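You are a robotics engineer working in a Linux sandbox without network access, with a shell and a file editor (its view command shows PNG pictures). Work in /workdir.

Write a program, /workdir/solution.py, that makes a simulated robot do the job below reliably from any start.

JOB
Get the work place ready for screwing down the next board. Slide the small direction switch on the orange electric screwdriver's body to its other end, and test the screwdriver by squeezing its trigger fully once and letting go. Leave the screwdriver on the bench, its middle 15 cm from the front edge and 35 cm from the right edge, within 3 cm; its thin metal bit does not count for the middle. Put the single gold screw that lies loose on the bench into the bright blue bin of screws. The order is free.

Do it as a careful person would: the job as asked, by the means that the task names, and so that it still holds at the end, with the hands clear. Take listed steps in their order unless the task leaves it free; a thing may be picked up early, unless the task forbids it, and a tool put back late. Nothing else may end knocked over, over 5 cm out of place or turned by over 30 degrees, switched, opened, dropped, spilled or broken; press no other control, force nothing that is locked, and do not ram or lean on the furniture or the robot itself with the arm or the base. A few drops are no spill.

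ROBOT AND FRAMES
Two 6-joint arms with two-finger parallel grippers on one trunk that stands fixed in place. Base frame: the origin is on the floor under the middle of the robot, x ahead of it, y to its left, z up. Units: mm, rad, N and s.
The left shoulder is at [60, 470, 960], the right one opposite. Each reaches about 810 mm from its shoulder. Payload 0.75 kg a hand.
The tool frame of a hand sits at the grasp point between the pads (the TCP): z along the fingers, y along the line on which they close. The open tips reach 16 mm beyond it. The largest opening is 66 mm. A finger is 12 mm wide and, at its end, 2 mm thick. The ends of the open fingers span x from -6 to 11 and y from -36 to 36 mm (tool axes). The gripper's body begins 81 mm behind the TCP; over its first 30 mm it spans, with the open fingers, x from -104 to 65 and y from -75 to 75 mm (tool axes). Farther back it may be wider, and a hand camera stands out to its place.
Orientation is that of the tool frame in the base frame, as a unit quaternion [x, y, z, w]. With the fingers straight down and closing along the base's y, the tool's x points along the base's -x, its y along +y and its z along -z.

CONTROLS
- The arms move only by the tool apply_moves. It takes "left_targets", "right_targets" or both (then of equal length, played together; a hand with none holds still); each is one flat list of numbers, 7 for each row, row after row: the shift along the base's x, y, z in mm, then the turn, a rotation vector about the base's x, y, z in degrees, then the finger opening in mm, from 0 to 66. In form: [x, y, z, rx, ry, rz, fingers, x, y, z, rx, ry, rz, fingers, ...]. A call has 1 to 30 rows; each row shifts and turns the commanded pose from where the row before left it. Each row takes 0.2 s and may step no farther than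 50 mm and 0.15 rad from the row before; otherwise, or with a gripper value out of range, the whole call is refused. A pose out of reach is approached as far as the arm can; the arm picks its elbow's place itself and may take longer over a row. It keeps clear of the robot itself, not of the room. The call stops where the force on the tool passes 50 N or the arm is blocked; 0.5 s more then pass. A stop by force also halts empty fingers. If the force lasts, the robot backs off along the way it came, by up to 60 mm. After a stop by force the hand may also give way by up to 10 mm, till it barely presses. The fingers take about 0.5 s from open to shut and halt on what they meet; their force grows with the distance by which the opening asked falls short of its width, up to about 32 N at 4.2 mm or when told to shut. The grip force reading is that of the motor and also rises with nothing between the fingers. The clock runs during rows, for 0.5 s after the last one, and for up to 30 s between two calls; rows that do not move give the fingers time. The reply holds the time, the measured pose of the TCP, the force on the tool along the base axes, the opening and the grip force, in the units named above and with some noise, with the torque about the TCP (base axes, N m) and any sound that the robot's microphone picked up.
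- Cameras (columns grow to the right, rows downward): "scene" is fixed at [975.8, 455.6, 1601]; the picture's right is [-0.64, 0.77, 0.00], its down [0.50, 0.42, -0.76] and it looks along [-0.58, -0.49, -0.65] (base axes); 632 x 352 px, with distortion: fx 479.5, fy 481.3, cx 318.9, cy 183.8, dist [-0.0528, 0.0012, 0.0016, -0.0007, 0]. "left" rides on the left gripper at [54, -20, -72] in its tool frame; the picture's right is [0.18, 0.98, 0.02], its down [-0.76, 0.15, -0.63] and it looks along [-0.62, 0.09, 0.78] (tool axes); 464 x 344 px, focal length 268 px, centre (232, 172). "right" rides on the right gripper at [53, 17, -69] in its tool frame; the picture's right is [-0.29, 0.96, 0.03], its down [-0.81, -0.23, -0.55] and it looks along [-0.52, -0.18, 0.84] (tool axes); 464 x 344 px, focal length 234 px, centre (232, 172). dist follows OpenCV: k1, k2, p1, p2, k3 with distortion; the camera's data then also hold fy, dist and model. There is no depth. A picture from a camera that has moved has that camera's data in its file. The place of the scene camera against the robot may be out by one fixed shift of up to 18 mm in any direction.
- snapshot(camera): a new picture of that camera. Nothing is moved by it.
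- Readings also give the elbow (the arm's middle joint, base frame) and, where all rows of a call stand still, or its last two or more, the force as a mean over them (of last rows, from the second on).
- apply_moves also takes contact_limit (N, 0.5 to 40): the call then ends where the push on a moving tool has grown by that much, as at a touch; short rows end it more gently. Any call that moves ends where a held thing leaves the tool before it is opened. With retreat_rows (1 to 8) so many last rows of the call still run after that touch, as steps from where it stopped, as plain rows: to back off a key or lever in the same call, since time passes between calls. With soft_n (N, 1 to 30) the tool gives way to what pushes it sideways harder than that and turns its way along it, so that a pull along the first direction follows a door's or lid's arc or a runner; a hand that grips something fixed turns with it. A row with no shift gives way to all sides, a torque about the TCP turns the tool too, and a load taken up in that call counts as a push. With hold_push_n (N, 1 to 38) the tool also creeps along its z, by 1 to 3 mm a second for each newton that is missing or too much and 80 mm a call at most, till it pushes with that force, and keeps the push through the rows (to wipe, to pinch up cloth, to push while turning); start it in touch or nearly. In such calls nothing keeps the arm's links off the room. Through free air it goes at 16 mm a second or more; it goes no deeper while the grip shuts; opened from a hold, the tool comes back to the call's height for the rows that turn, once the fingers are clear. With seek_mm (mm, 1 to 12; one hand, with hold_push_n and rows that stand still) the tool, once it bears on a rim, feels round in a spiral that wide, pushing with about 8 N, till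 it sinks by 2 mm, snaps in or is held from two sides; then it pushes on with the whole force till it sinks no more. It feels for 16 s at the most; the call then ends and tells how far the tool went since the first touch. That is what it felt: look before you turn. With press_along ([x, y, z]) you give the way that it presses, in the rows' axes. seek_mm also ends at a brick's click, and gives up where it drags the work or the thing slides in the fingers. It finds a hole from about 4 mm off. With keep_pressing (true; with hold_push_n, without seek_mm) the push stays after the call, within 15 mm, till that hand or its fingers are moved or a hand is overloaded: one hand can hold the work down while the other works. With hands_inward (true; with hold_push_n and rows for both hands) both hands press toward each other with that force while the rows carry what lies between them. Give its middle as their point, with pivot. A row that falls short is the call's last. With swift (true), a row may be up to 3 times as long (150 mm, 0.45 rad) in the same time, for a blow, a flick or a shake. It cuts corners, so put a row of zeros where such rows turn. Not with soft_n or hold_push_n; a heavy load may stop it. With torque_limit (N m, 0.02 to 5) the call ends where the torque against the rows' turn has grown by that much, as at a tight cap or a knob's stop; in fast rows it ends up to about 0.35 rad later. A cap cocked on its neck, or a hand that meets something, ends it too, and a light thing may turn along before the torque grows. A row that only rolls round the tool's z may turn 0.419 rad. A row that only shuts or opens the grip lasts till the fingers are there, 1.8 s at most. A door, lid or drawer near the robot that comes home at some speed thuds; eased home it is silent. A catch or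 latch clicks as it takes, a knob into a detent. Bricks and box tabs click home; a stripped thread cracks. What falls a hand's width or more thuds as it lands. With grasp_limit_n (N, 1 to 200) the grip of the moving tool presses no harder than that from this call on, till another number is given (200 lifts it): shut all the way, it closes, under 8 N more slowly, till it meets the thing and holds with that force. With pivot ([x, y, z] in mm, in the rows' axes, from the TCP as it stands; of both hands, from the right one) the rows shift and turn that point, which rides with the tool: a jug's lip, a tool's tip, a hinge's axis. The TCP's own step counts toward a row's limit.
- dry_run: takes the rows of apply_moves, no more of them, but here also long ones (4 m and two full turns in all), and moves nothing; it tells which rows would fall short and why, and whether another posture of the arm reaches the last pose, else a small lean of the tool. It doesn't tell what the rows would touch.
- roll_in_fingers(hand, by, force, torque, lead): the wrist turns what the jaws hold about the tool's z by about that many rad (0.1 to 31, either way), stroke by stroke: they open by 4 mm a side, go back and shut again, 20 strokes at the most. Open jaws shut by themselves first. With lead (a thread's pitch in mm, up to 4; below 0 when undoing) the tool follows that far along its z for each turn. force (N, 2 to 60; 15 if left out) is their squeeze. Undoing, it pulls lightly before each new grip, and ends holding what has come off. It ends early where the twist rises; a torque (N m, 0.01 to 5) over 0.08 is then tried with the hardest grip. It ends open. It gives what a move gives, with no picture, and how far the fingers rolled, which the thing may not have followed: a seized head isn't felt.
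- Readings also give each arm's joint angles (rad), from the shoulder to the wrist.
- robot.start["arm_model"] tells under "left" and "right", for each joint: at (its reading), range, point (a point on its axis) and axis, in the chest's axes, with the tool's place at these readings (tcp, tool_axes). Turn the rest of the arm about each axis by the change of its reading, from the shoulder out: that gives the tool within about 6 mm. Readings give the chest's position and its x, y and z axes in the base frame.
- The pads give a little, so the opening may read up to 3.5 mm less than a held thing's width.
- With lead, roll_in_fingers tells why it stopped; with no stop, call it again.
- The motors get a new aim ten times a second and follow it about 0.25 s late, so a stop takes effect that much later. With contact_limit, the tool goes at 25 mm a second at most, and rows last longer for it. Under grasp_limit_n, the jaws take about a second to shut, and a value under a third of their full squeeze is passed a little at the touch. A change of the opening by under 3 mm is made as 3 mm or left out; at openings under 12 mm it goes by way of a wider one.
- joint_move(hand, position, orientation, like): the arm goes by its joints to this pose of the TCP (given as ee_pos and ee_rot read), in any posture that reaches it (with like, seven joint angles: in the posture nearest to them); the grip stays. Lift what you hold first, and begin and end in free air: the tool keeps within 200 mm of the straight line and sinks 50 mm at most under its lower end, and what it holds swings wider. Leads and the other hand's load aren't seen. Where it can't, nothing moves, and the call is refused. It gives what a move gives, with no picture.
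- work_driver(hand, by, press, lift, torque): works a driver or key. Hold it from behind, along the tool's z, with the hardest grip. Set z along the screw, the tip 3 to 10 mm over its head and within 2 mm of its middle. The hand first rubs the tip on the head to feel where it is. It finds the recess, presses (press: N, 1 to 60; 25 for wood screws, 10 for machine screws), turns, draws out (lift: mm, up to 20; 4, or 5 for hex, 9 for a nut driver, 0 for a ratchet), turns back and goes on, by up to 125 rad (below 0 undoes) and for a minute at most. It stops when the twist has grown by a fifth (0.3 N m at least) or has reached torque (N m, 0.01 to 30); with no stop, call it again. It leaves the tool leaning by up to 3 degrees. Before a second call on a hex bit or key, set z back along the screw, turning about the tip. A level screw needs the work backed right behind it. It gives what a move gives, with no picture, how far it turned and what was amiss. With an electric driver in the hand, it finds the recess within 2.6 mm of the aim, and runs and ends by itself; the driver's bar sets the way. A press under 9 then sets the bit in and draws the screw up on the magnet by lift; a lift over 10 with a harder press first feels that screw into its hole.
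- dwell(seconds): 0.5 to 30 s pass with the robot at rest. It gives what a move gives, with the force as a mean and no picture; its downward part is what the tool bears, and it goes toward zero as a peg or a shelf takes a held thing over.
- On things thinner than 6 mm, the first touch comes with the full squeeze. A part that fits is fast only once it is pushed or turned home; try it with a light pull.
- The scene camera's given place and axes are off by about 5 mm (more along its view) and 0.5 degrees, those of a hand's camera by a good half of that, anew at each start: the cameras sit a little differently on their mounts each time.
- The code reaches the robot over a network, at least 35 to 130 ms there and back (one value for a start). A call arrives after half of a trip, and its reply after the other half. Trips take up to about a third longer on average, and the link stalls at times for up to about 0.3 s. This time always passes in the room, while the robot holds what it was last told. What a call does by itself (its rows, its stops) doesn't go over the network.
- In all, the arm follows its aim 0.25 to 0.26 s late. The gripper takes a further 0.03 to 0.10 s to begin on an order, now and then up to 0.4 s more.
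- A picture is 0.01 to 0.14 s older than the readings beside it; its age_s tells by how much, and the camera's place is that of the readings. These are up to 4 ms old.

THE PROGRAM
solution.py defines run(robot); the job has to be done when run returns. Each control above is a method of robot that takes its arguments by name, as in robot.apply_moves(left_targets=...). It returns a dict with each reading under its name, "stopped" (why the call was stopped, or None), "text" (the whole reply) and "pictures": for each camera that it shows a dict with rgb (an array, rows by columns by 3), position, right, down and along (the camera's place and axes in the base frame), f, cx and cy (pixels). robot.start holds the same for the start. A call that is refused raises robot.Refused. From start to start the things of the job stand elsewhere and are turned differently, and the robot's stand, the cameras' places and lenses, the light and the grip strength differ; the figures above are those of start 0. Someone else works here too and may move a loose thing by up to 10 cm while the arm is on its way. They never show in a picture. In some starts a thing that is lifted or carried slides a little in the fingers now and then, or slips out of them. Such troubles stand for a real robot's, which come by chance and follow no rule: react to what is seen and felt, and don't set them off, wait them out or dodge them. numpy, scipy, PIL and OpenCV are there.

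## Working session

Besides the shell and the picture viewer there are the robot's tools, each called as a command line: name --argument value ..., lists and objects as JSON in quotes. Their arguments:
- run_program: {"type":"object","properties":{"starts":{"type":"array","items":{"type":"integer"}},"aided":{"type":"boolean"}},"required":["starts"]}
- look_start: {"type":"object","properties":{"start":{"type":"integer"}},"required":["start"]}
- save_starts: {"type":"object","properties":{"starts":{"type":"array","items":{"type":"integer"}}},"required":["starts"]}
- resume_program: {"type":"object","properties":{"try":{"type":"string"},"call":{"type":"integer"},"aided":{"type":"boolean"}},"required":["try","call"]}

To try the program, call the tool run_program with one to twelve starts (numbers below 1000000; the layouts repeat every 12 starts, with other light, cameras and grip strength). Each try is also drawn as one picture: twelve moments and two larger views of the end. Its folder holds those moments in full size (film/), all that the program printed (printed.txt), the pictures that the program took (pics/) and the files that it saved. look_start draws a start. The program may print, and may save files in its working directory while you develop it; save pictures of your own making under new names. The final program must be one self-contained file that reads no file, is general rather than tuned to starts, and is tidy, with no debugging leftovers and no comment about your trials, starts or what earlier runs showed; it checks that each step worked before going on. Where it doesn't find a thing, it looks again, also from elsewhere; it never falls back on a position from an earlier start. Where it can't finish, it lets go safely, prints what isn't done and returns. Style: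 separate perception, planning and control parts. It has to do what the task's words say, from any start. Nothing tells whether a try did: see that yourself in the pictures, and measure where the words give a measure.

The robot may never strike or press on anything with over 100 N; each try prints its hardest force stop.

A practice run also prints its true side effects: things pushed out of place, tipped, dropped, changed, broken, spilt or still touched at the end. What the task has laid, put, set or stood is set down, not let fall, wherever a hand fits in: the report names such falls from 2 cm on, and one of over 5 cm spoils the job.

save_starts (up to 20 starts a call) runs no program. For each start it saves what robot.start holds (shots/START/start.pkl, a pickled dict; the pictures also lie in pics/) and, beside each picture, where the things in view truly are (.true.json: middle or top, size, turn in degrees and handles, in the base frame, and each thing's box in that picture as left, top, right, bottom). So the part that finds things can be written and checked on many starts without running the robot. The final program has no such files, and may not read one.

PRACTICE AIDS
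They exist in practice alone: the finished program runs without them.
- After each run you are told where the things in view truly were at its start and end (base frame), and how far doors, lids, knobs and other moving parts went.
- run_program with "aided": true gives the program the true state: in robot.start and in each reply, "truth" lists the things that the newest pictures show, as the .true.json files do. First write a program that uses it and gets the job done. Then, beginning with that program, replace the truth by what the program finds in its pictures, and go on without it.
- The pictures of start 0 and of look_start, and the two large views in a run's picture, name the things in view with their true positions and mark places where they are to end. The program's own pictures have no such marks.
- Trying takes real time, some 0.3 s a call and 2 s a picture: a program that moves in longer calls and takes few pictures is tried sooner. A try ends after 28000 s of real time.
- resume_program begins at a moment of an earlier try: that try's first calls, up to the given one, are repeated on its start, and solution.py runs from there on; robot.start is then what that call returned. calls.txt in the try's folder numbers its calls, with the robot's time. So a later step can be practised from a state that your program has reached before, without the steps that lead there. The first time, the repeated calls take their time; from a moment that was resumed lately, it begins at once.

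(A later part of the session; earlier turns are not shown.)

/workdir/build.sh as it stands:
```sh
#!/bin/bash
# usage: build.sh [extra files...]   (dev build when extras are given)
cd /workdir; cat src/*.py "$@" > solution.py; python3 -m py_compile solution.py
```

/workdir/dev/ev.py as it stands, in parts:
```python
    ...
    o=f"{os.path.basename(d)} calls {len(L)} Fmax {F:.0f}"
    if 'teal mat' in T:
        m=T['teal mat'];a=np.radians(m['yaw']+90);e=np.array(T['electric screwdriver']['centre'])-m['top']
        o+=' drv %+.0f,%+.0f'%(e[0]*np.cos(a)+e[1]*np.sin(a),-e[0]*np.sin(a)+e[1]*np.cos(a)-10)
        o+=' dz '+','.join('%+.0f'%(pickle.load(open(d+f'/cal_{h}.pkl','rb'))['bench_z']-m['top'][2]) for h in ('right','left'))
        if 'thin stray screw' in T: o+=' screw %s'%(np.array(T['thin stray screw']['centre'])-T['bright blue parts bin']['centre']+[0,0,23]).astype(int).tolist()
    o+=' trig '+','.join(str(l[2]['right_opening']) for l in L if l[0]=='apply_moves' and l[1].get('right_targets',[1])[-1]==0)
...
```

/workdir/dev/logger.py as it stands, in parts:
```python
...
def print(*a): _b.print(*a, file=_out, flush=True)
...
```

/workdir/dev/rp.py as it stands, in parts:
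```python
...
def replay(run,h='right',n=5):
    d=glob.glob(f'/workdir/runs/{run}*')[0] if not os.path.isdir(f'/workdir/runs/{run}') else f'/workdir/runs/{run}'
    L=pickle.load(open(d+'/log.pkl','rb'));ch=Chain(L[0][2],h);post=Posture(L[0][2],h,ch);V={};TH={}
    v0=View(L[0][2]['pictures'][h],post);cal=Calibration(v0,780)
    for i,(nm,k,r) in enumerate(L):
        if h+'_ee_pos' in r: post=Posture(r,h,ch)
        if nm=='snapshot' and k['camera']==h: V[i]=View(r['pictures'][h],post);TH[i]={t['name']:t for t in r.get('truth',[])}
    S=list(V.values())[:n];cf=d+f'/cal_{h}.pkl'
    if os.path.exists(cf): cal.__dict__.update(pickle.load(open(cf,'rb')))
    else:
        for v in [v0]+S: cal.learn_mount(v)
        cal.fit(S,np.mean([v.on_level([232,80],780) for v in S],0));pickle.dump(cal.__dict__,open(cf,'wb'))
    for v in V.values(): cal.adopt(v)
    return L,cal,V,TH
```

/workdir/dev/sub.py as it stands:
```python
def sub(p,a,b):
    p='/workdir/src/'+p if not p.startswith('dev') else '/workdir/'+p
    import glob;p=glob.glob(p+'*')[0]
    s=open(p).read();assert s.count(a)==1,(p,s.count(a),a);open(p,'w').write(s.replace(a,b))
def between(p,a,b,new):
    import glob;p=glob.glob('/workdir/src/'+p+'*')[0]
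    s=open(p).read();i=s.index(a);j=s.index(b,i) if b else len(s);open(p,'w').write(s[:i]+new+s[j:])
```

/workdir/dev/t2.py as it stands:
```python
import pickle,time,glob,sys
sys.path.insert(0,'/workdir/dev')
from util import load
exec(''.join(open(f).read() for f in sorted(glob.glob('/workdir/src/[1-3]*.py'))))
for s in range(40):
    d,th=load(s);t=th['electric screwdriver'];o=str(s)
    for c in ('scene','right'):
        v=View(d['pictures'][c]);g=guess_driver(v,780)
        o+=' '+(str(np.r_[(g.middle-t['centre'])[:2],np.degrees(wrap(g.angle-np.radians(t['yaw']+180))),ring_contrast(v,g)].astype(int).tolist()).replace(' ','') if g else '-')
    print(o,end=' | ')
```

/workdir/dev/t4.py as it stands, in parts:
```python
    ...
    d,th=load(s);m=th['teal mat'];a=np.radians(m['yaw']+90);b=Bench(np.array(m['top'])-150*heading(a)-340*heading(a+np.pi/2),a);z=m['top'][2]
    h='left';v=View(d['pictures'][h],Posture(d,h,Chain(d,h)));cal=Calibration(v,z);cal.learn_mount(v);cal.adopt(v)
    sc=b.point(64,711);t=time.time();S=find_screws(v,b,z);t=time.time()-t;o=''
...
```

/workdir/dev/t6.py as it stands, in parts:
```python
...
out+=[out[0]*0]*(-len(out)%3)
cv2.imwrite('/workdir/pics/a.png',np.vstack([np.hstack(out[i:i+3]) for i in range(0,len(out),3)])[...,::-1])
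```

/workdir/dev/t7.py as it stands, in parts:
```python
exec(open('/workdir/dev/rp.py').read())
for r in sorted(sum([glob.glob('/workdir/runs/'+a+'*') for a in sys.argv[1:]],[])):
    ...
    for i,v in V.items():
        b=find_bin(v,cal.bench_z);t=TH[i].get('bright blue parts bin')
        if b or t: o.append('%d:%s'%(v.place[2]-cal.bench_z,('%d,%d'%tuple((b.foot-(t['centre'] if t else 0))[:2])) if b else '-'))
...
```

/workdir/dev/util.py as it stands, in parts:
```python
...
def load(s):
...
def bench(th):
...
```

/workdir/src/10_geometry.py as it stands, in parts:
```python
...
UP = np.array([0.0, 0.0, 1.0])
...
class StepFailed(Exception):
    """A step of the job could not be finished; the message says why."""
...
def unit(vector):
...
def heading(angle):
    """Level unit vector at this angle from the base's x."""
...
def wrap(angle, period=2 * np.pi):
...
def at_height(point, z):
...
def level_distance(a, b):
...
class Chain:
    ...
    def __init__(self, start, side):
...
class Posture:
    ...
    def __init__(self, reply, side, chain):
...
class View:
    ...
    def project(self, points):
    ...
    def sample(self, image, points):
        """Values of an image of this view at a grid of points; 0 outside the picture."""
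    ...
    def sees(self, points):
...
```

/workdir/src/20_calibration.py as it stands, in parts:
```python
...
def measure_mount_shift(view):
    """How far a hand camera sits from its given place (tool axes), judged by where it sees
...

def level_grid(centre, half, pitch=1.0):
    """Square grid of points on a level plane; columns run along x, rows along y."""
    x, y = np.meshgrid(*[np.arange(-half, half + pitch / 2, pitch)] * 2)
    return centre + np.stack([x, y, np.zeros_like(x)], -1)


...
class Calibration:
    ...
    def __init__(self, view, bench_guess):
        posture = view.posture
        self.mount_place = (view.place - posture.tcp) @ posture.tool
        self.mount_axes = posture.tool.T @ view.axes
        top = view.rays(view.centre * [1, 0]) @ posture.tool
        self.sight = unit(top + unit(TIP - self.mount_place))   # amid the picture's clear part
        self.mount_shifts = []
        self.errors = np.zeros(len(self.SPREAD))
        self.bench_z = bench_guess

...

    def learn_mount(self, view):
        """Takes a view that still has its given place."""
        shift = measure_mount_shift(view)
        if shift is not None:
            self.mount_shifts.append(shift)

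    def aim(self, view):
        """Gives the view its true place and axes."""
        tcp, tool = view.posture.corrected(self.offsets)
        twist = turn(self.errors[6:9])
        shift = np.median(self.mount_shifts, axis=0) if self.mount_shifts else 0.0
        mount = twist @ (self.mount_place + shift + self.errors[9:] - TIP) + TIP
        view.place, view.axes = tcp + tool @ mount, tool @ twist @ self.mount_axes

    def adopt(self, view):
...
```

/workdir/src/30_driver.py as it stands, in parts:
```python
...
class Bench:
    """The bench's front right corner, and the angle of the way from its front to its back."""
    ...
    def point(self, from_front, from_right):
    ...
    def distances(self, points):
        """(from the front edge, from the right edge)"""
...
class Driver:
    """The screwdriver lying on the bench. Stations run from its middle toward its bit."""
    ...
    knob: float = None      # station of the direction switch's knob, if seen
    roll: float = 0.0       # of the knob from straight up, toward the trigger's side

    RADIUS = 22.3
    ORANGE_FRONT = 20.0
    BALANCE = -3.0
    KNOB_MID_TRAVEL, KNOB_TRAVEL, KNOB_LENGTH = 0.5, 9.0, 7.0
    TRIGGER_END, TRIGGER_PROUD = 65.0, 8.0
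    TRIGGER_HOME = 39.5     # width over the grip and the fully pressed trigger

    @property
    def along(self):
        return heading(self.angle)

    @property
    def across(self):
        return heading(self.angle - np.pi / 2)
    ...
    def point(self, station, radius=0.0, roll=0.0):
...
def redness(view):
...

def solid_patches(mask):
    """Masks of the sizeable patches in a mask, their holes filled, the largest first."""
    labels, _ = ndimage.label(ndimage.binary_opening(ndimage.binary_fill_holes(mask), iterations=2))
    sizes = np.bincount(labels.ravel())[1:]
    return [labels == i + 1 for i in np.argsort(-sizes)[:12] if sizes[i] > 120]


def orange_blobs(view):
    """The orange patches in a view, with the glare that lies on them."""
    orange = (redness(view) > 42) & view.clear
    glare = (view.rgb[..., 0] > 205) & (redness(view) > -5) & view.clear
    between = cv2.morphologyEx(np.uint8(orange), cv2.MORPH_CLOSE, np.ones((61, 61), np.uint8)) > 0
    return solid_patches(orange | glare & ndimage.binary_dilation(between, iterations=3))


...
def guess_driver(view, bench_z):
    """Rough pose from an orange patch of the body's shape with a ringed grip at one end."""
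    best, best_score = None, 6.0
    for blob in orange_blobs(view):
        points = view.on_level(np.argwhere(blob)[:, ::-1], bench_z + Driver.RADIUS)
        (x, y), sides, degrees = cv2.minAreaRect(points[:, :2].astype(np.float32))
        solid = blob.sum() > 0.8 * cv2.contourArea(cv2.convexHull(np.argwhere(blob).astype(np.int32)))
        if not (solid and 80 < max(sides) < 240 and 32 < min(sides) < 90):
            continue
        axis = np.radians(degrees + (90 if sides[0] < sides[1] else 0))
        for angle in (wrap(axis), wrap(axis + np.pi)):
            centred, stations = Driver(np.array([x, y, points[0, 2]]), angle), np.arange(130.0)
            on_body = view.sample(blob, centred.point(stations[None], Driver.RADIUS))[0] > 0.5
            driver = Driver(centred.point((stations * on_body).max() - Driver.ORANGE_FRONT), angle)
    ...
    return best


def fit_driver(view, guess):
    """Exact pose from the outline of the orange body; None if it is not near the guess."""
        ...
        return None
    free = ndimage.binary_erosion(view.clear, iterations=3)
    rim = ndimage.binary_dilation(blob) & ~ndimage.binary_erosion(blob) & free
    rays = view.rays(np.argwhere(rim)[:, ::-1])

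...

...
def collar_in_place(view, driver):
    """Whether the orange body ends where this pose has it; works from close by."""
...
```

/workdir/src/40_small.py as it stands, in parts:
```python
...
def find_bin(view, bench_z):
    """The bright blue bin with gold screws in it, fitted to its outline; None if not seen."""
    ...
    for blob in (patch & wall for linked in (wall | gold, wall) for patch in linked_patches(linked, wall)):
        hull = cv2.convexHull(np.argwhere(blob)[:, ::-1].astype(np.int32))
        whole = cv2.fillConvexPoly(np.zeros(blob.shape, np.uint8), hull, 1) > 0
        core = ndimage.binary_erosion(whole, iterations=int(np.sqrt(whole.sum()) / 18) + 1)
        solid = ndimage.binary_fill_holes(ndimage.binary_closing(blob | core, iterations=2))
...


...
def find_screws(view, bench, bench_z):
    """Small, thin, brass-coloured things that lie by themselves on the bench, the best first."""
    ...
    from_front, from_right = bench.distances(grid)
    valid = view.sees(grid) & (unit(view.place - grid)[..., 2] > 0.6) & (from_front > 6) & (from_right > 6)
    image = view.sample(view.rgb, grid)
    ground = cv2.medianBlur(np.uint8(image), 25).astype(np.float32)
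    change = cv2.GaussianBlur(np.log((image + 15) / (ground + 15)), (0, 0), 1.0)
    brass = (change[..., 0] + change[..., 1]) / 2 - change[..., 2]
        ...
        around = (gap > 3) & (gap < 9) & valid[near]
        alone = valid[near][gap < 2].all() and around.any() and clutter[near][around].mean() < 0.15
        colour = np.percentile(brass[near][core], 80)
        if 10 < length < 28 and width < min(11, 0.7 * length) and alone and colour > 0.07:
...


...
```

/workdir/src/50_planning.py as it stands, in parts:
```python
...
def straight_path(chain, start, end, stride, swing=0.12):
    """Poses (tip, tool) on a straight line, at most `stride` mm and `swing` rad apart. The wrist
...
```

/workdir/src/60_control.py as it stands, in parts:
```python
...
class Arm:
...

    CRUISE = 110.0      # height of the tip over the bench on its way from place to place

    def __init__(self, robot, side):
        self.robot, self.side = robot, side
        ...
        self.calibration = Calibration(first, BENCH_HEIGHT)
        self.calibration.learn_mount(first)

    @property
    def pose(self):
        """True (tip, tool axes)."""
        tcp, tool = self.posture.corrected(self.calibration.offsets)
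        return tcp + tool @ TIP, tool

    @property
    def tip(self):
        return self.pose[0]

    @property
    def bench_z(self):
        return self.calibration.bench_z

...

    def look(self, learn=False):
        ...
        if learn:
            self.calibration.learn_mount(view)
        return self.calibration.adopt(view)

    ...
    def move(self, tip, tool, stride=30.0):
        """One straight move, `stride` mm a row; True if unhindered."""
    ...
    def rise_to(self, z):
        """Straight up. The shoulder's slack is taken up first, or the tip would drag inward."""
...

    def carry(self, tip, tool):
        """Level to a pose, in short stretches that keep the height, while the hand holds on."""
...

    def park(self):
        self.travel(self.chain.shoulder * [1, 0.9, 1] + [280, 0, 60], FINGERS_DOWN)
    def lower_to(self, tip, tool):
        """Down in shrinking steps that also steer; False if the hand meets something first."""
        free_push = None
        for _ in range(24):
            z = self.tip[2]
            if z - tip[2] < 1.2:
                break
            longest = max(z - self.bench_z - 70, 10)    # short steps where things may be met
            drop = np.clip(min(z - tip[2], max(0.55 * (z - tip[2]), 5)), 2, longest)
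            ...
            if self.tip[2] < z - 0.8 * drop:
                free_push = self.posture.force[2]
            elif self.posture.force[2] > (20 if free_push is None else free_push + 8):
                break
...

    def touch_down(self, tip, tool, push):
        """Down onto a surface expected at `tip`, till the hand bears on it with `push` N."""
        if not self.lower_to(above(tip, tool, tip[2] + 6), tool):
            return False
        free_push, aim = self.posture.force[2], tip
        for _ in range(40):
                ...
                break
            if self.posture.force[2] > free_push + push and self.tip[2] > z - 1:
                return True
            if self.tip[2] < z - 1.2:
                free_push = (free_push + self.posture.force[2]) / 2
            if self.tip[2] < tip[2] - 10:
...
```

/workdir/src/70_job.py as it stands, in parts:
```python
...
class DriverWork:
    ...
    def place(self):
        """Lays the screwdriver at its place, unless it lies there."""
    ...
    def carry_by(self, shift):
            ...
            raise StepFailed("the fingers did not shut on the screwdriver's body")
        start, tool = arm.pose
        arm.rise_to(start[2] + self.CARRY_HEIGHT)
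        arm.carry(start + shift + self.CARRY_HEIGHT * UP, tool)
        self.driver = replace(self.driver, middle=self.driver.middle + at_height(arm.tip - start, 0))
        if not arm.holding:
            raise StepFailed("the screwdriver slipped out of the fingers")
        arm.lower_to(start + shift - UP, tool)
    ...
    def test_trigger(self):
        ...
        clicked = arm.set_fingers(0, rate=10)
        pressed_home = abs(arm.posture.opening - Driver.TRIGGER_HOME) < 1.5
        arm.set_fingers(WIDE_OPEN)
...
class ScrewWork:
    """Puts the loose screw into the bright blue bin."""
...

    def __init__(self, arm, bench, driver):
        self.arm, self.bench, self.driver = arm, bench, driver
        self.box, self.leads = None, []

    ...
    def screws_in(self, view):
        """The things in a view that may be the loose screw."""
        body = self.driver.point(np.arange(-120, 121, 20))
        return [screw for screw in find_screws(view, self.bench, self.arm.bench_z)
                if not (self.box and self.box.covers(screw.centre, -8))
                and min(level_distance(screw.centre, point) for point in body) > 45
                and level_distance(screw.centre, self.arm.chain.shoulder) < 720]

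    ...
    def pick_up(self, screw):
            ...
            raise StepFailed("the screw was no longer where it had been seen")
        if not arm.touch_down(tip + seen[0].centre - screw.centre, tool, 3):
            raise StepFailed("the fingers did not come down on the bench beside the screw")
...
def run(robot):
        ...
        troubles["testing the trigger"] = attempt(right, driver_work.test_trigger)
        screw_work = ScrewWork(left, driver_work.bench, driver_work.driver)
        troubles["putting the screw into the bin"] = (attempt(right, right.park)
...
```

```bash
cd /workdir && cat > dev/reg.py <<'E'
# perception regression over logged aided runs: python3 dev/reg.py [cast r,b] runs...
exec(open('/workdir/dev/rp.py').read())
args=sys.argv[1:]
tot={}
def add(k,n=1): tot[k]=tot.get(k,0)+n
for r in sorted(sum([glob.glob('/workdir/runs/'+a+'*') for a in args],[])):
    r=os.path.basename(r);o=[r]
    L,cal,V,TH=replay(r,'right');s='';err=[]
    for i,v in V.items():
        t=TH[i].get('electric screwdriver')
        if not t: continue
        tr=Driver(at_height(t['centre'],cal.bench_z+Driver.RADIUS),wrap(np.radians(t['yaw']+180)))
        g=guess_driver(v,cal.bench_z);e=fit_driver(v,tr)
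        if g and level_distance(g.middle,tr.middle)>40: s+='!';add('false guess')
        low=v.place[2]-cal.bench_z<125
        if low: c=collar_in_place(v,last);s+='C' if c else 'c';add('collar',c);add('ncollar');continue
        if e: last=e
        s+=('K' if e and e.knob is not None else 'F' if e else 'g' if g else '-');add('guess',bool(g));add('fit',bool(e));add('knob',bool(e and e.knob is not None));add('n')
    o.append(s.ljust(22))
    L,cal,V,TH=replay(r,'left');s='';sc=[];fs=[]
    R=pickle.load(open(f'/workdir/runs/{r}/log.pkl','rb'));m=[t for l in R for t in l[2].get('truth',[]) if t['name']=='teal mat'][0]
    a=np.radians(m['yaw']+90);bench=Bench(np.array(m['top'])-150*heading(a)-340*heading(a+np.pi/2),a)
    for i,v in V.items():
        b=find_bin(v,cal.bench_z);t=TH[i].get('bright blue parts bin')
        if b or t: ok=bool(b and t and level_distance(b.foot,t['centre'])<20);s+='B' if ok else '!' if b else '-';add('bin',ok);add('false bin',bool(b) and not ok)
        t=TH[i].get('thin stray screw')
        for k in find_screws(v,bench,cal.bench_z):
            if t and level_distance(k.centre,t['centre'])<15: sc.append(k.score);add('screw')
            elif k.score>0.025: fs.append(k.score);add('false screw')
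    o+=[s.ljust(14),' '.join('%d'%(100*x) for x in sc),'| false',' '.join('%d'%(100*x) for x in fs)]
    print(*o,flush=True)
print(tot)
E
time python3 dev/reg.py 011 012
```

```text
011_start0 KKKK-KKKKCKKKKKKCK     B-B----B--B-   18 10 32 48 | false 
011_start2 KKKg-KKKKCKKKKKKCK     BB-----B--BBBB-BBBBBB--B----B-B-B--B--B----B-B----- 18 11 24 35 | false 4 4 2 3 2 3 2 2 4 2 2
011_start8 KKK--KKKKCKKKKKKCK     B-B----BB-BB   27 5 17 22 33 | false 5
011_start9 KKK--KK-K-KKCKKKKKKCK  -BB-BBBBB-BBBB-BB 14 34 27 42 14 31 31 | false 3 3 3 26 2 3
012_start1 KKK--KK-K-KKCKKKCKKKKKKCK -BB-B--BB-BBB  33 7 33 27 48 | false 5 4 2 4 3 4 3
012_start10 KKK--KKKKCKKKKKKCK     BBB----B--BBB  10 31 26 42 | false 2 4 3
012_start11 gKK--KKKKKCKKKKKKKKCK  BBB----B--BBB  34 18 38 45 | false 18 12 5 3
012_start2 KKKg-KKKKCKKKKKKCK     BB-----B--BB-  15 9 23 38 | false 3 3 2
012_start3 KKK--KKKKCKKK-KK-KKKKKCK BB-----B--BB-  19 11 23 39 | false 5 3
012_start5 KKK--KKKKCKKKKKKCK     B-B----B--BBB   | false 4 3 7 6 6 3 2 26 42
012_start6 KKK--KKKKCKKgKgKKKCK   BB-----B--BB-  25 21 31 48 | false 7 6 15 18 5
012_start7 ggg---g----ggg-cggggggcg B-B----BB-BBB  20 6 14 17 40 | false 2 4 3
{'guess': 163, 'fit': 166, 'knob': 166, 'n': 218, 'collar': np.int64(23), 'ncollar': 25, 'bin': 94, 'false bin': 0, 'screw': 50, 'false screw': 54}
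real	0m32.655s
user	0m32.433s
sys	0m0.940s
```

```bash
cd /workdir && python3 - <<'E'
exec(open('dev/sub.py').read())
sub('dev/reg',"e=fit_driver(v,tr)","e=fit_driver(v,replace(tr,middle=tr.middle+off)) or (g and fit_driver(v,g))")
sub('dev/reg',"        if e: last=e\n","        if e: last=e;off=e.middle-tr.middle\n")
sub('dev/reg',"s='';err=[]","s='';off=0")
sub('dev/reg',"t['centre'])<15:","t['centre'])<28:")
sub('dev/reg',"t['centre'])<20)","t['centre'])<28)")
E
python3 dev/reg.py 009 011 012 | tee /tmp/before.txt | cut -c1-170
```

```text
009_start0 KK--KKKKCKKKKKKCKKCKKCKKCKKCK BB--------BB--B 12 19 26 40 43 36 2 2 | false 4
009_start7 -----KK--KKK-FKKCK-KKKKKKKKKKKKKKCKKCK BB--------BB--B 5 23 40 37 | false 3 2 2
009_start9 KK--KK-K-KKC-KKKC--K------K------K------K------K------K------K------K------K------K------K------K------K------K------K------K------K------K------K---- -BBBBB--
011_start0 KKKK-KKKKCKKKKKKCK     B-B----B--B-   18 10 32 48 | false 
011_start2 KKKg-KKKKCKKKKKKCK     BB-----B--BBBB-BBBBBB--B----B-B-B--B--B----B-B----- 18 11 24 35 | false 4 4 2 3 2 3 2 2 4 2 2
011_start8 KKK--KKKKCKKKKKKCK     B-B----BB-BB   27 5 17 22 33 | false 5
011_start9 KKK--KK-K-KKCKKKKKKCK  -BB-BBBBB-BBBB-BB 14 34 27 42 14 31 31 | false 3 3 3 26 2 3
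012_start1 KKK--KK-K-KKCKKKCKKKKKKCK -BB-B--BB-BBB  33 7 33 27 48 | false 5 4 2 4 3 4 3
012_start10 KKK--KKKKCKKKKKKCK     BBB----B--BBB  10 31 26 42 | false 2 4 3
012_start11 gKK--KKKKKCKKKKKKKKCK  BBB----B--BBB  34 18 38 45 | false 18 12 5 3
012_start2 KKKg-KKKKCKKKKKKCK     BB-----B--BB-  15 9 23 38 | false 3 3 2
012_start3 KKK--KKKKCKKK-KK-KKKKKCK BB-----B--BB-  19 11 23 39 | false 5 3
012_start5 KKK--KKKKCKKKKKKCK     B-B----B--BBB  7 26 42 | false 4 3 6 6 3 2
012_start6 KKK--KKKKCKKgKKKKKCK   BB-----B--BB-  25 21 31 48 | false 7 6 15 18 5
012_start7 KKK--KKK---KKKKCKKKKKKCK B-B----BB-BBB  20 6 14 17 40 | false 2 4 3
{'guess': 210, 'fit': 260, 'knob': 259, 'n': 424, 'collar': np.int64(36), 'ncollar': 36, 'bin': 112, 'false bin': 0, 'screw': 70, 'false screw': 62}
```

```bash
cd /workdir && cat > dev/t8.py <<'E'
exec(open('/workdir/dev/rp.py').read())
tiles=[]
for r in sorted(sum([glob.glob('/workdir/runs/'+a+'*') for a in sys.argv[2:]],[])):
    r=os.path.basename(r)
    L,cal,V,TH=replay(r,'left')
    m=[t for l in L for t in l[2].get('truth',[]) if t['name']=='teal mat'][0]
    a=np.radians(m['yaw']+90);bench=Bench(np.array(m['top'])-150*heading(a)-340*heading(a+np.pi/2),a)
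    for i,v in V.items():
        t=TH[i].get('thin stray screw')
        for k in find_screws(v,bench,cal.bench_z):
            if not(t and level_distance(k.centre,t['centre'])<28) and k.score>float(sys.argv[1]):
                n=min(TH[i].values(),key=lambda t:level_distance(t.get('centre',t.get('top',[0,0])),k.centre))
                print(r,i,'h%d'%(v.place[2]-cal.bench_z),'%.2f'%k.score,np.array(bench.distances(k.centre)),n['name'],int(level_distance(n.get('centre',n.get('top')),k.centre)))
                p=v.project(k.centre);tiles.append(cv2.resize(cv2.getRectSubPix(v.rgb,(100,100),tuple(map(float,p))),None,fx=2,fy=2))
while len(tiles)%5: tiles.append(tiles[0]*0)
cv2.imwrite('/workdir/pics/a.png',np.vstack([np.hstack(tiles[i:i+5]) for i in range(0,len(tiles),5)])[...,::-1])
E
python3 dev/t8.py 0.055 011 012; python3 - <<'E'
import json
for t in json.load(open('/workdir/shots/0/pics/000_scene.true.json'))['things']: print(t['name'],end='; ')
E
```

```text
011_start9 120 h275 0.26 [ 127.7  349.8] direction switch 22
012_start1 144 h288 0.06 [ 156.5  419.4] screwdriver trigger 24
012_start11 138 h209 0.19 [ 182.9  325.1] teal mat 36
012_start11 140 h199 0.13 [ 129.6  416.7] torque ring 34
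012_start3 156 h109 0.06 [  35.2  654.9] thin stray screw 62
012_start5 114 h302 0.07 [ 107.3  408.0] torque ring 53
012_start5 114 h302 0.06 [ 127.4  409.0] screwdriver trigger 41
012_start6 125 h324 0.07 [ 441.1  791.0] air screwdriver bit 80
012_start6 125 h324 0.07 [ 502.4  956.0] aluminium chassis plate 53
012_start6 133 h208 0.15 [ 183.2  330.4] electric screwdriver 39
012_start6 135 h201 0.18 [ 153.1  413.4] screwdriver trigger 21
screwdriver trigger; electric screwdriver; teal mat; bright blue parts bin; screwdriver bit; torque ring; 
```

View /workdir/pics/a.png

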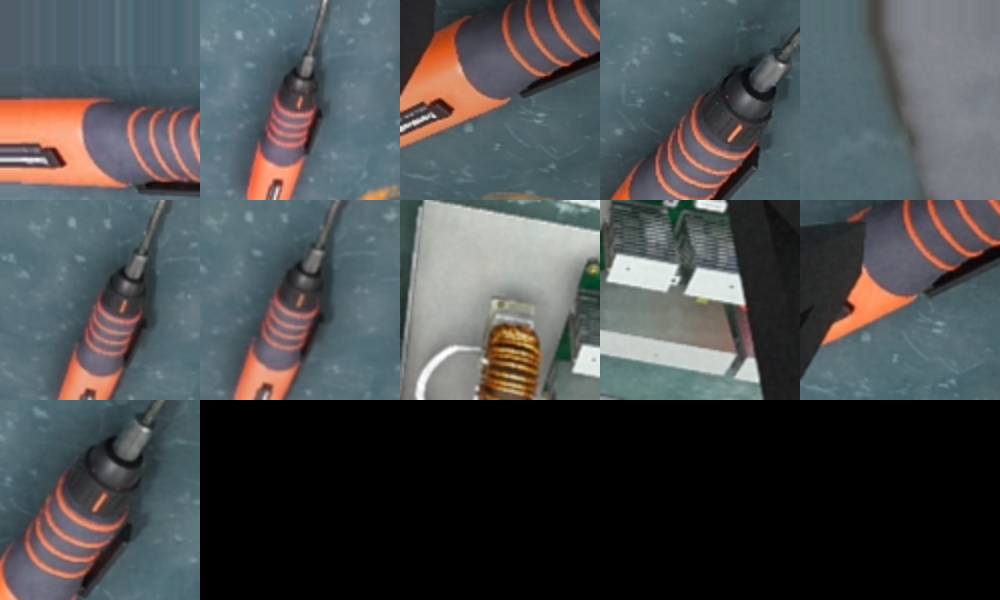

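```bash
cd /workdir && python3 - <<'E'
exec(open('dev/sub.py').read())
# white balance
sub('20',"def level_grid(",'''def measure_tint(view):
    """A hand camera's colour cast (red, green, blue), from the dark grey of the fingers."""
    pixels = view.rgb[ndimage.binary_erosion(~view.clear, iterations=14)].astype(float)
    colour = pixels[pixels.max(1) < 90].sum(0) + 1
    return np.clip(colour / colour[1], 0.7, 1.4)


def untinted(rgb, tint):
    """The picture without its colour cast; overexposed values stay as they are."""
    overexposed = np.clip((rgb - 215.0) / 40, 0, 1)
    return np.uint8(np.clip(rgb * (overexposed + (1 - overexposed) / tint), 0, 255))


def level_grid(''')
E
cat > dev/t9.py <<'E'
exec(open('/workdir/dev/rp.py').read())
np.set_printoptions(precision=2)
for r in sorted(sum([glob.glob('/workdir/runs/'+a+'*') for a in sys.argv[1:]],[])):
    r=os.path.basename(r)
    for h in ('right','left'):
        L,cal,V,TH=replay(r,h);T=np.array([measure_tint(v) for v in V.values()])[:,::2]
        print(r,h,np.median(T[:5],0),np.median(T,0),T.std(0),end=' ')
    print()
E
python3 dev/t9.py 011 012
```

```text
011_start0 right [ 1.07  1.11] [ 1.08  1.11] [ 0.05  0.01] 011_start0 left [ 1.05  1.05] [ 1.05  1.06] [ 0.01  0.01] 
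011_start2 right [ 1.06  1.04] [ 1.07  1.04] [ 0.06  0.01] 011_start2 left [ 1.07  0.96] [ 1.07  0.98] [ 0.01  0.01] 
011_start8 right [ 1.07  0.98] [ 1.08  0.98] [ 0.07  0.02] 011_start8 left [ 1.06  1.04] [ 1.04  1.05] [ 0.01  0.02] 
011_start9 right [ 1.00  0.99] [ 1.00  0.99] [ 0.05  0.02] 011_start9 left [ 0.97  1.05] [ 0.96  1.07] [ 0.01  0.02] 
012_start1 right [ 1.05  1.03] [ 1.07  1.01] [ 0.09  0.02] 012_start1 left [ 1.05  1.02] [ 1.04  1.03] [ 0.01  0.02] 
012_start10 right [ 1.06  0.99] [ 1.06  0.98] [ 0.06  0.01] 012_start10 left [ 1.00  0.93] [ 0.99  0.94] [ 0.01  0.02] 
012_start11 right [ 1.30  0.90] [ 1.31  0.89] [ 0.03  0.02] 012_start11 left [ 0.97  1.02] [ 0.96  1.02] [ 0.01  0.02] 
012_start2 right [ 1.06  1.04] [ 1.07  1.04] [ 0.05  0.01] 012_start2 left [ 1.07  0.97] [ 1.07  0.98] [ 0.01  0.01] 
012_start3 right [ 0.90  0.99] [ 0.90  0.99] [ 0.04  0.01] 012_start3 left [ 1.01  1.00] [ 1.00  1.01] [ 0.01  0.01] 
012_start5 right [ 1.04  1.04] [ 1.05  1.03] [ 0.06  0.02] 012_start5 left [ 1.01  1.01] [ 1.00  1.01] [ 0.01  0.01] 
012_start6 right [ 1.06  1.00] [ 1.06  1.00] [ 0.06  0.01] 012_start6 left [ 0.96  1.02] [ 0.96  1.02] [ 0.01  0.02] 
012_start7 right [ 1.09  1.04] [ 1.09  1.03] [ 0.06  0.01] 012_start7 left [ 1.07  1.03] [ 1.06  1.03] [ 0.02  0.02] 
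```

```bash
cd /workdir && python3 - <<'E'
exec(open('dev/sub.py').read())
sub('20',"        self.mount_shifts = []\n","        self.mount_shifts, self.tints = [], []\n")
between('20',"    def learn_mount(","    def aim(",'''    @property
    def tint(self):
        return np.median(self.tints, axis=0)

    def learn_camera(self, view):
        """Takes a view as it came from the camera."""
        shift = measure_mount_shift(view)
        if shift is not None:
            self.mount_shifts.append(shift)
        self.tints.append(measure_tint(self.adopt(view)))

''')
sub('60',"self.calibration.learn_mount(first)","self.calibration.learn_camera(first)")
sub('60',"""            self.calibration.learn_mount(view)
""","""            self.calibration.learn_camera(view)
        view.rgb = untinted(view.rgb, self.calibration.tint)
""")
sub('dev/rp',"cal.learn_mount(v)","cal.learn_camera(v)")
sub('dev/rp',"    return L,cal","""    if not cal.tints: cal.tints=[measure_tint(v) for v in S]
    for v in V.values(): v.rgb=untinted(v.rgb,cal.tint)
    return L,cal""")
# hole filling behind the fingers
sub('30',"def solid_patches(",'''def convex_cover(mask):
    hull = cv2.convexHull(np.argwhere(mask)[:, ::-1].astype(np.int32))
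    return cv2.fillConvexPoly(np.zeros(mask.shape, np.uint8), hull, 1) > 0


def solid_patches(''')
sub('30',"solid = blob.sum() > 0.8 * cv2.contourArea(cv2.convexHull(np.argwhere(blob).astype(np.int32)))","solid = blob.sum() > 0.8 * convex_cover(blob).sum()")
sub('30',"""    free = ndimage.binary_erosion(view.clear, iterations=3)
    rim =""","""    blob = ndimage.binary_fill_holes(blob | convex_cover(blob) & ~view.clear)
    free = ndimage.binary_erosion(view.clear, iterations=3)
    rim =""")
sub('40',"""        hull = cv2.convexHull(np.argwhere(blob)[:, ::-1].astype(np.int32))
        whole = cv2.fillConvexPoly(np.zeros(blob.shape, np.uint8), hull, 1) > 0
""","""        whole = convex_cover(blob)
""")
E
python3 dev/reg.py 009 011 012 | tee /tmp/after.txt | cut -c1-150; python3 dev/t2.py | tr '|' '\n' | awk '$2=="-"{a++} $3=="-"{b++} END{print a,b}'
```

```text
009_start0 KK--KKKKCKKKKKKCKKCKKCKKCKKCK BB--------BB--B 11 19 26 39 42 35 2 2 | false 3 6 4
009_start7 -----KK--KKK-FKKCK-KKKKKKKKKKKKKKCKKCK BB--------BB--B 5 23 40 37 | false 3 2
009_start9 KK--KK-K-KKC-KKKC--K------K------K------K------K------K------K------K------K------K------K------K------K------K------K------K------K------K
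011_start0 KKKK-KKKKCKKKKKKCK     B-B----B--B-   18 10 32 47 | false 
011_start2 KKKg-KKKKCKKKKKKCK     BB-----B--BBBB-BBBBBB--B----B-B-B--B--B----B-B----- 19 11 25 37 | false 4 2 2 3 2 3 2 3 3 4 2
011_start8 KKK--KKKKCKKKKKKCK     B-B----BB-BB   27 5 17 22 33 | false 7 2
011_start9 KKK--KK-K-KKCKKKKKKCK  -BB-BBBBB-BBBB-BB 14 34 26 41 14 30 30 | false 3 3 3 26 2 3
012_start1 KKK--KK-K-KKCKKKCKKKKKKCK -BB-B--BB-BBB  33 7 33 27 48 | false 5 4 2 3 3 4 3
012_start10 KKK--KKKKCKKKKKKCK     BBB----B--BBB  10 33 27 45 | false 2 4 3 3
012_start11 KKK--KKKKKCKKKKKKKKCK  BBB----B--BBB  35 18 37 45 | false 19 12 4 3
012_start2 KKKg-KKKKCKKKKKKCK     BB-----B--BB-  16 9 24 39 | false 2 2
012_start3 KKK--KKKKCKKKKKKKKKKKKCK BB-----B--BB-  20 11 24 40 | false 5 3
012_start5 KKK--KKKKCKKKKKKCK     B-B----B--BBB  7 26 42 | false 4 3 6 6 3 2
012_start6 KKK--KKKKCKKKKKKKKCK   BB-----B--BB-  25 22 31 47 | false 7 7 10 16 2 5
012_start7 KKK--KKK---KKKKCKKKKKKCK B-B----BB-BBB  20 6 14 17 40 | false 3 4 3
{'guess': 213, 'fit': 264, 'knob': 263, 'n': 424, 'collar': np.int64(36), 'ncollar': 36, 'bin': 113, 'false bin': 0, 'screw': 70, 'false screw': 64}
19 3
```

```bash
cd /workdir && cat > dev/t10.py <<'E'
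exec(open('/workdir/dev/rp.py').read())
T=[];F=[]
for r in sorted(sum([glob.glob('/workdir/runs/'+a+'*') for a in sys.argv[1:]],[])):
    r=os.path.basename(r)
    L,cal,V,TH=replay(r,'left')
    m=[t for l in L for t in l[2].get('truth',[]) if t['name']=='teal mat'][0]
    a=np.radians(m['yaw']+90);bench=Bench(np.array(m['top'])-150*heading(a)-340*heading(a+np.pi/2),a)
    for i,v in V.items():
        t=TH[i].get('thin stray screw')
        for k in find_screws(v,bench,cal.bench_z):
            g=level_grid(k.centre,10);m=int(v.sample(redness(v),g).max())
            if t and level_distance(k.centre,t['centre'])<28: T.append(m)
            elif k.score>0.025: F.append((m,int(100*k.score)))
print(sorted(T));print(sorted(F))
E
python3 dev/t10.py 011 012
```

```text
[3, 3, 4, 5, 5, 6, 6, 7, 7, 8, 8, 8, 9, 9, 10, 10, 11, 11, 11, 12, 12, 12, 12, 13, 13, 14, 14, 14, 14, 15, 15, 15, 15, 15, 15, 15, 16, 16, 16, 16, 18, 18, 18, 18, 18, 18, 18, 19, 19, 22, 23, 23, 24]
[(-25, 3), (-9, 2), (-9, 2), (-9, 3), (-8, 2), (-8, 3), (-8, 3), (-5, 2), (-5, 2), (-4, 3), (-4, 3), (-3, 4), (-2, 2), (-2, 4), (-1, 2), (-1, 2), (-1, 2), (-1, 3), (0, 2), (0, 3), (0, 3), (0, 3), (0, 3), (0, 3), (0, 3), (0, 4), (0, 4), (0, 4), (1, 3), (1, 4), (2, 2), (2, 5), (2, 5), (5, 3), (6, 3), (8, 3), (12, 4), (14, 7), (18, 3), (19, 7), (49, 6), (50, 3), (56, 5), (60, 2), (62, 12), (64, 2), (67, 6), (69, 4), (82, 16), (105, 19), (116, 26), (136, 10), (165, 7)]
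```

```bash
cd /workdir && python3 - <<'E'
import sys;sys.path.insert(0,'dev')
from util import *
import glob
for s in range(12):
    o=[]
    for q in (s,s+12,s+24):
        d,th=load(q);g,f,l=bench(th)
        def P(n):
            if n not in th: return '   -   '
            e=np.array(th[n]['centre'])-g;return '%d,%d,%d'%(e@f+150,e@l+350,th[n]['yaw'])
        o.append(' '.join(P(n) for n in('electric screwdriver','thin stray screw','bright blue parts bin')))
    print(s,' | '.join(o))
E
```

```text
0 168,325,-93    -    52,908,-55 | 169,326,-93    -    42,906,-55 | 169,326,-93    -    42,906,-55
1 168,256,-94    -    198,817,127 | 168,256,-94    -    198,817,127 | 168,256,-94    -    198,817,127
2 169,273,-94 63,710,-94 160,923,-75 | 169,273,-94    -    160,922,-75 | 169,273,-94 63,710,-94 160,922,-75
3 186,264,-86    -    229,864,74 | 186,264,-86    -    229,864,74 | 186,264,-86    -    229,864,74
4 167,319,-89    -    90,856,-59 | 167,319,-89    -    90,856,-59 | 167,319,-89 63,711,-89 90,856,-59
5 197,278,-85 63,710,-85 77,930,40 | 197,278,-85 63,710,-85 77,930,40 | 197,278,-85 63,710,-85 77,930,40
6 178,404,-89 62,710,-89 141,915,-91 | 178,404,-89 62,710,-89 141,915,-91 | 178,404,-89 62,710,-89 141,915,-91
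7 200,434,-87 64,711,-87 95,794,-142 | 200,434,-87 64,711,-87 95,794,-142 | 200,434,-87 64,710,-87 96,794,-142
8 199,447,-88 63,711,-88 65,816,-104 | 199,447,-88 63,711,-88 65,816,-104 | 199,448,-88 63,711,-88 65,817,-104
9 201,254,-91    -    206,716,-33 | 201,253,-91    -    206,716,-33 | 201,254,-91    -    206,716,-33
10 194,352,-85    -    123,899,-72 | 194,352,-85 64,711,-85 123,899,-72 | 194,352,-85 64,711,-85 123,899,-72
11 166,238,-86 65,711,-86 130,865,-92 | 166,238,-86    -    130,865,-92 | 166,238,-86 65,711,-86 130,865,-92
```

```bash
cd /workdir && python3 - <<'E'
exec(open('dev/sub.py').read())
sub('30',"def convex_cover(",'''def orange_pixels(view):
    return (redness(view) > 42) & view.clear


def convex_cover(''')
sub('30',"    orange = (redness(view) > 42) & view.clear\n","    orange = orange_pixels(view)\n")
sub('40',"""    valid = view.sees(grid) & (unit(view.place - grid)[..., 2] > 0.6) & (from_front > 6) & (from_right > 6)
""","""    valid = view.sees(grid) & (unit(view.place - grid)[..., 2] > 0.6)
    valid &= (from_front > 6) & (from_right > 6)
    orange = view.sample(orange_pixels(view), grid) > 0.5
""")
sub('40',"""        alone = valid[near][gap < 2].all() and around.any() and clutter[near][around].mean() < 0.15
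""","""        alone = (valid[near][gap < 2].all() and around.any() and clutter[near][around].mean() < 0.15
                 and orange[near][gap < 9].sum() < 8)
""")
sub('70',"""    def __init__(self, arm, bench, driver):
        self.arm, self.bench, self.driver = arm, bench, driver
""","""    def __init__(self, arm, bench):
        self.arm, self.bench = arm, bench
""")
sub('70',"""        body = self.driver.point(np.arange(-120, 121, 20))
""","")
sub('70',"""                and min(level_distance(screw.centre, point) for point in body) > 45
""","")
sub('70',"ScrewWork(left, driver_work.bench, driver_work.driver)","ScrewWork(left, driver_work.bench)")
E
python3 dev/t10.py 009 011 012; python3 dev/ev.py 012; cat dev/tr.py
```

```text
[-4, -4, 3, 3, 4, 5, 5, 5, 6, 6, 7, 7, 7, 8, 8, 8, 9, 9, 10, 10, 10, 11, 11, 11, 11, 11, 12, 12, 12, 12, 12, 13, 13, 14, 14, 14, 14, 15, 15, 15, 15, 15, 15, 15, 15, 16, 16, 16, 16, 16, 16, 16, 17, 18, 18, 18, 18, 18, 18, 18, 18, 19, 19, 20, 22, 23, 23, 24, 24, 24]
[(-25, 3), (-14, 4), (-9, 2), (-9, 2), (-9, 3), (-8, 2), (-8, 3), (-8, 3), (-5, 2), (-5, 2), (-4, 3), (-4, 3), (-3, 4), (-2, 2), (-2, 4), (-1, 2), (-1, 2), (-1, 2), (-1, 3), (-1, 3), (0, 2), (0, 2), (0, 3), (0, 3), (0, 3), (0, 3), (0, 3), (0, 3), (0, 3), (0, 4), (0, 4), (0, 4), (0, 6), (0, 8), (1, 3), (1, 4), (2, 2), (2, 2), (2, 5), (2, 5), (3, 3), (5, 3), (6, 3), (8, 3), (10, 3), (12, 4), (14, 7), (18, 3), (19, 7)]
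012_start1 calls 204 Fmax 43 drv +1,+1 dz -2,-0 screw [1, -1, 22] trig 40.0 clicks 2 DONE
     trouble 52 the screwdriver did not come to rest at its place
012_start10 calls 178 Fmax 32 drv -5,+0 dz +4,-4 screw [2, 2, 23] trig 39.6 clicks 2 DONE
012_start11 calls 195 Fmax 26 drv -3,-3 dz -0,+1 screw [-1, -3, 20] trig 38.6 clicks 2 DONE
     trouble 21 the right hand met something on its way down
     trouble 67 the screwdriver was no longer where it had been seen
012_start2 calls 183 Fmax 36 drv +0,+2 dz -0,+2 screw [-2, -11, 20] trig 39.6 clicks 2 DONE
012_start3 calls 201 Fmax 33 drv -1,+0 dz -1,+2 screw [-1, -2, 21] trig 38.9 clicks 2 DONE
012_start5 calls 177 Fmax 27 drv -3,-1 dz +1,-3 screw [-7, -3, 19] trig 39.6 clicks 2 DONE
012_start6 calls 192 Fmax 31 drv +0,+2 dz -0,+4 screw [-3, 2, 22] trig 39.4 clicks 2 DONE
     trouble 59 the screwdriver was no longer where it had been seen
012_start7 calls 182 Fmax 28 drv -3,-5 dz -5,-4 screw [-2, 5, 19] trig 39.2 clicks 2 DONE
# trace: dev/tr.py RUN hand i j
exec(open('/workdir/dev/rp.py').read())
d=glob.glob(f'/workdir/runs/{sys.argv[1]}')[0];L=pickle.load(open(d+'/log.pkl','rb'));h=sys.argv[2]
for i in range(int(sys.argv[3]),int(sys.argv[4])+1):
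    n,k,r=L[i]
    if n=='snapshot': print(i,'snap');continue
    if h+'_targets' not in k: continue
    rows=np.array(k[h+'_targets']).reshape(-1,7);t={t['name']:t for t in r.get('truth',[])};D=t.get('electric screwdriver',{})
    f=lambda a,p=0:','.join('%.*f'%(p,x) for x in a)
    print(i,'c',f(rows[:,:3].sum(0)),'%.0f'%rows[-1,6],'p',f(r[h+'_ee_pos'],1),'F',f(r[h+'_force']),'op',r[h+'_opening'],*(['q',f(np.array(r[h+'_joint angles'])[[0,1,3,4,5,6]],2)] if len(sys.argv)>5 else []),*([f(D['centre']),t.get('direction switch',{}).get('now')] if D else []))
```

```bash
cd /workdir && python3 dev/tr.py 012_start1 right 26 52; python3 dev/tr.py 012_start11 right 17 22;  python3 dev/tr.py 012_start3 right 26 42
```

```text
26 c -5,-2,-13 66 p 369.8,-409.9,872.2 F 3,1,7 op 66.0 371,-403,800 0.0
27 c -0,0,-6 66 p 369.7,-410.9,866.6 F 4,1,7 op 66.0 371,-403,800 0.0
28 c -0,1,-4 66 p 369.1,-410.3,862.1 F -1,-2,5 op 66.0 371,-403,800 0.0
29 snap
30 c -1,0,-10 66 p 367.9,-409.8,851.6 F 2,-1,7 op 66.0 371,-403,800 0.0
31 c 0,-0,-10 66 p 368.9,-409.4,842.4 F 4,0,7 op 66.0 371,-403,800 0.0
32 c -1,-0,-10 66 p 367.6,-409.2,831.9 F 4,0,6 op 66.0 371,-403,800 0.0
33 c 1,-1,-10 66 p 368.8,-408.7,822.7 F 3,1,7 op 66.0 371,-403,800 0.0
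34 c -0,-1,-9 66 p 367.0,-411.2,811.5 F -1,1,6 op 66.0 371,-403,800 0.0
35 c 1,1,-5 66 p 370.2,-410.1,807.5 F 5,1,7 op 66.0 371,-403,800 0.0
36 c -2,0,-2 66 p 367.7,-409.0,804.6 F 4,0,7 op 66.0 371,-403,800 0.0
37 snap
38 c 0,0,0 36 p 367.3,-409.1,804.2 F -1,-0,3 op 43.9 370,-403,800 0.0
39 c 4,1,9 36 p 367.2,-408.9,804.4 F 14,2,-8 op 43.9 370,-403,800 -0.0
40 c 0,-0,15 36 p 362.0,-409.3,814.3 F 4,0,-17 op 43.9 364,-403,810 0.0
41 c 5,0,5 36 p 365.3,-409.2,817.3 F -2,0,-18 op 43.9 368,-403,813 -0.0
42 c -2,24,2 36 p 364.4,-387.6,820.3 F -2,-2,-15 op 43.9 367,-382,816 -0.0
43 c -4,26,-1 36 p 362.6,-362.2,823.0 F -8,-4,-11 op 43.9 365,-356,819 0.0
44 c -4,25,-4 36 p 360.9,-336.6,825.6 F -14,-7,-5 op 43.9 364,-331,822 0.0
45 c -4,23,-6 36 p 361.2,-319.8,825.6 F -13,-17,10 op 41.3 363,-324,800 -0.0
46 c -5,6,-10 36 p 361.9,-318.4,825.6 F -11,-23,35 op 41.5 364,-323,801 -0.0
47 c 0,0,0 66 p 361.5,-318.6,825.7 F 4,2,1 op 65.5 364,-324,800 0.0
48 c 3,2,10 66 p 359.5,-304.3,824.5 F -2,-2,5 op 65.5 364,-324,800 0.0
49 c 2,-15,80 66 p 358.7,-319.0,892.0 F -1,-0,-10 op 65.5 364,-324,800 0.0
50 c 2,-0,12 66 p 361.9,-319.8,905.3 F 3,1,-7 op 65.5 364,-324,800 0.0
51 c -5,1,17 66 p 356.5,-317.7,921.2 F -3,-1,-9 op 65.5 364,-324,800 0.0
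52 snap
17 snap
18 c -23,2,-6 66 p 461.7,-310.8,902.3 F 16,6,-3 op 65.9 463,-305,802 0.0
19 c -1,2,-22 66 p 458.5,-307.7,881.6 F 15,7,-2 op 65.9 463,-305,802 0.0
20 c 2,-1,-10 66 p 462.5,-307.2,880.0 F 8,5,3 op 65.9 463,-305,802 0.0
21 c -2,-1,-9 66 p 462.1,-307.2,876.3 F 3,1,7 op 65.9 463,-305,802 0.0
22 c 2,1,13 66 p 461.8,-308.0,876.5 F 1,1,-5 op 65.9 463,-305,802 0.0
26 c 1,-2,-10 66 p 585.3,-326.6,827.9 F 5,2,5 op 65.9 589,-318,796 0.0
27 c 0,-1,-10 66 p 586.1,-327.6,818.4 F 5,2,6 op 65.9 589,-318,796 0.0
28 c -0,0,-10 66 p 585.2,-328.1,808.5 F 6,1,6 op 65.9 589,-318,796 0.0
29 c 0,1,-5 66 p 584.7,-328.2,802.5 F -4,0,5 op 65.9 589,-318,796 0.0
30 c 1,1,-2 66 p 585.8,-328.0,800.5 F -4,-1,5 op 65.9 589,-318,796 0.0
31 snap
32 c 0,0,0 36 p 585.4,-327.8,798.8 F 7,2,6 op 43.7 588,-318,796 0.0
33 c 4,1,16 36 p 585.3,-327.9,798.9 F -1,-0,-2 op 43.7 588,-318,796 0.0
34 c 0,0,15 36 p 580.8,-329.2,799.4 F 2,-0,-12 op 43.7 583,-320,796 -0.0
35 c 5,2,14 36 p 584.3,-328.4,807.6 F 12,2,-14 op 43.7 587,-319,804 -0.0
36 c 1,1,6 36 p 586.2,-327.7,813.9 F 17,3,-13 op 43.7 589,-318,810 0.0
37 c -10,21,-0 36 p 578.3,-306.8,816.6 F 30,8,-12 op 43.7 581,-297,813 0.0
38 c -13,22,-3 36 p 566.4,-284.3,815.1 F 23,8,-13 op 43.7 569,-275,811 -0.0
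39 c -12,21,-1 36 p 555.3,-265.4,813.6 F 19,6,-14 op 43.7 558,-256,810 -0.0
40 c -11,23,0 36 p 543.3,-242.4,814.6 F 27,11,-12 op 43.7 546,-233,811 -0.0
41 c 1,0,-9 36 p 545.3,-240.8,814.2 F 21,10,-8 op 43.7 548,-231,810 0.0
42 c -1,-2,-9 36 p 545.4,-241.5,813.2 F 8,4,-6 op 43.7 548,-232,809 0.0
```

```bash
cd /workdir && python3 - <<'E'
exec(open('dev/sub.py').read())
between('60',"    def carry(","    def park(",'''    def carry(self, tip, tool, least=1.0):
        """Level to a pose, in short stretches that keep the height. Stops where the fingers
        shut to less than `least`, as when the held thing slips; True if it is still held."""
        for point, axes in straight_path(self.chain, self.pose, (tip, tool), 25, 0.3)[1:]:
            if self.posture.opening < least:
                break
            if not self.move(at_height(point, tip[2]), axes, 10) and self.holding:
                raise StepFailed(f"the {self.side} hand met something on its way")
        return self.posture.opening >= least

''')
sub('60',"""        for _ in range(24):
            z = self.tip[2]""","""        for _ in range(30):
            z = self.tip[2]""")
sub('60',"longest = max(z - self.bench_z - 70, 10)    # short steps where things may be met","longest = max(z - self.bench_z - 70, 6 if self.holding else 10)     # short among things")
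sub('60',"""                free_push = self.posture.force[2]
            elif self.posture.force[2] > (20 if free_push is None else free_push + 8):""","""                free_push = self.push
            elif self.push > free_push + 8:""")
sub('60',"        free_push = None\n","        free_push = 2 * self.FRICTION\n")
sub('60',"free_push, aim = self.posture.force[2], tip","free_push, aim = self.push, tip")
sub('60',"if self.posture.force[2] > free_push + push and","if self.push > free_push + force and")
sub('60',"(free_push + self.posture.force[2]) / 2","(free_push + self.push) / 2")
sub('60',"def touch_down(self, tip, tool, push):","def touch_down(self, tip, tool, force):")
sub('60',"with `push` N","with `force` N")
sub('60',"""place to place
""","""place to place
    FRICTION = 6.0      # the least push that the joints' friction feigns on the way down
""")
sub('60',"""    @property
    def holding(self):""","""    @property
    def push(self):
        \"\"\"How hard the hand seems to bear down.\"\"\"
        return max(self.posture.force[2], self.FRICTION)

    @property
    def holding(self):""")
sub('70',"""        start, tool = arm.pose
        arm.rise_to(start[2] + self.CARRY_HEIGHT)
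        arm.carry(start + shift + self.CARRY_HEIGHT * UP, tool)
""","""        (start, tool), width = arm.pose, arm.posture.opening
        arm.rise_to(start[2] + self.CARRY_HEIGHT)
        held = arm.carry(start + shift + self.CARRY_HEIGHT * UP, tool, least=width - 1.2)
""")
sub('70',"""        if not arm.holding:
            raise StepFailed("the screwdriver slipped out of the fingers")""","""        if not held:
            raise StepFailed("the screwdriver slipped in the fingers")""")
sub('70',"screw.centre, tool, 3)","screw.centre, tool, 4)")
sub('70',"abs(arm.posture.opening - Driver.TRIGGER_HOME) < 1.5","abs(arm.posture.opening - Driver.TRIGGER_HOME) < 2")
sub('30',"TRIGGER_HOME = 39.5 ","TRIGGER_HOME = 39.0 ")
E
./build.sh dev/logger.py && python3 -c "import solution" && rm -f o.txt
```

```text
(no output)
```

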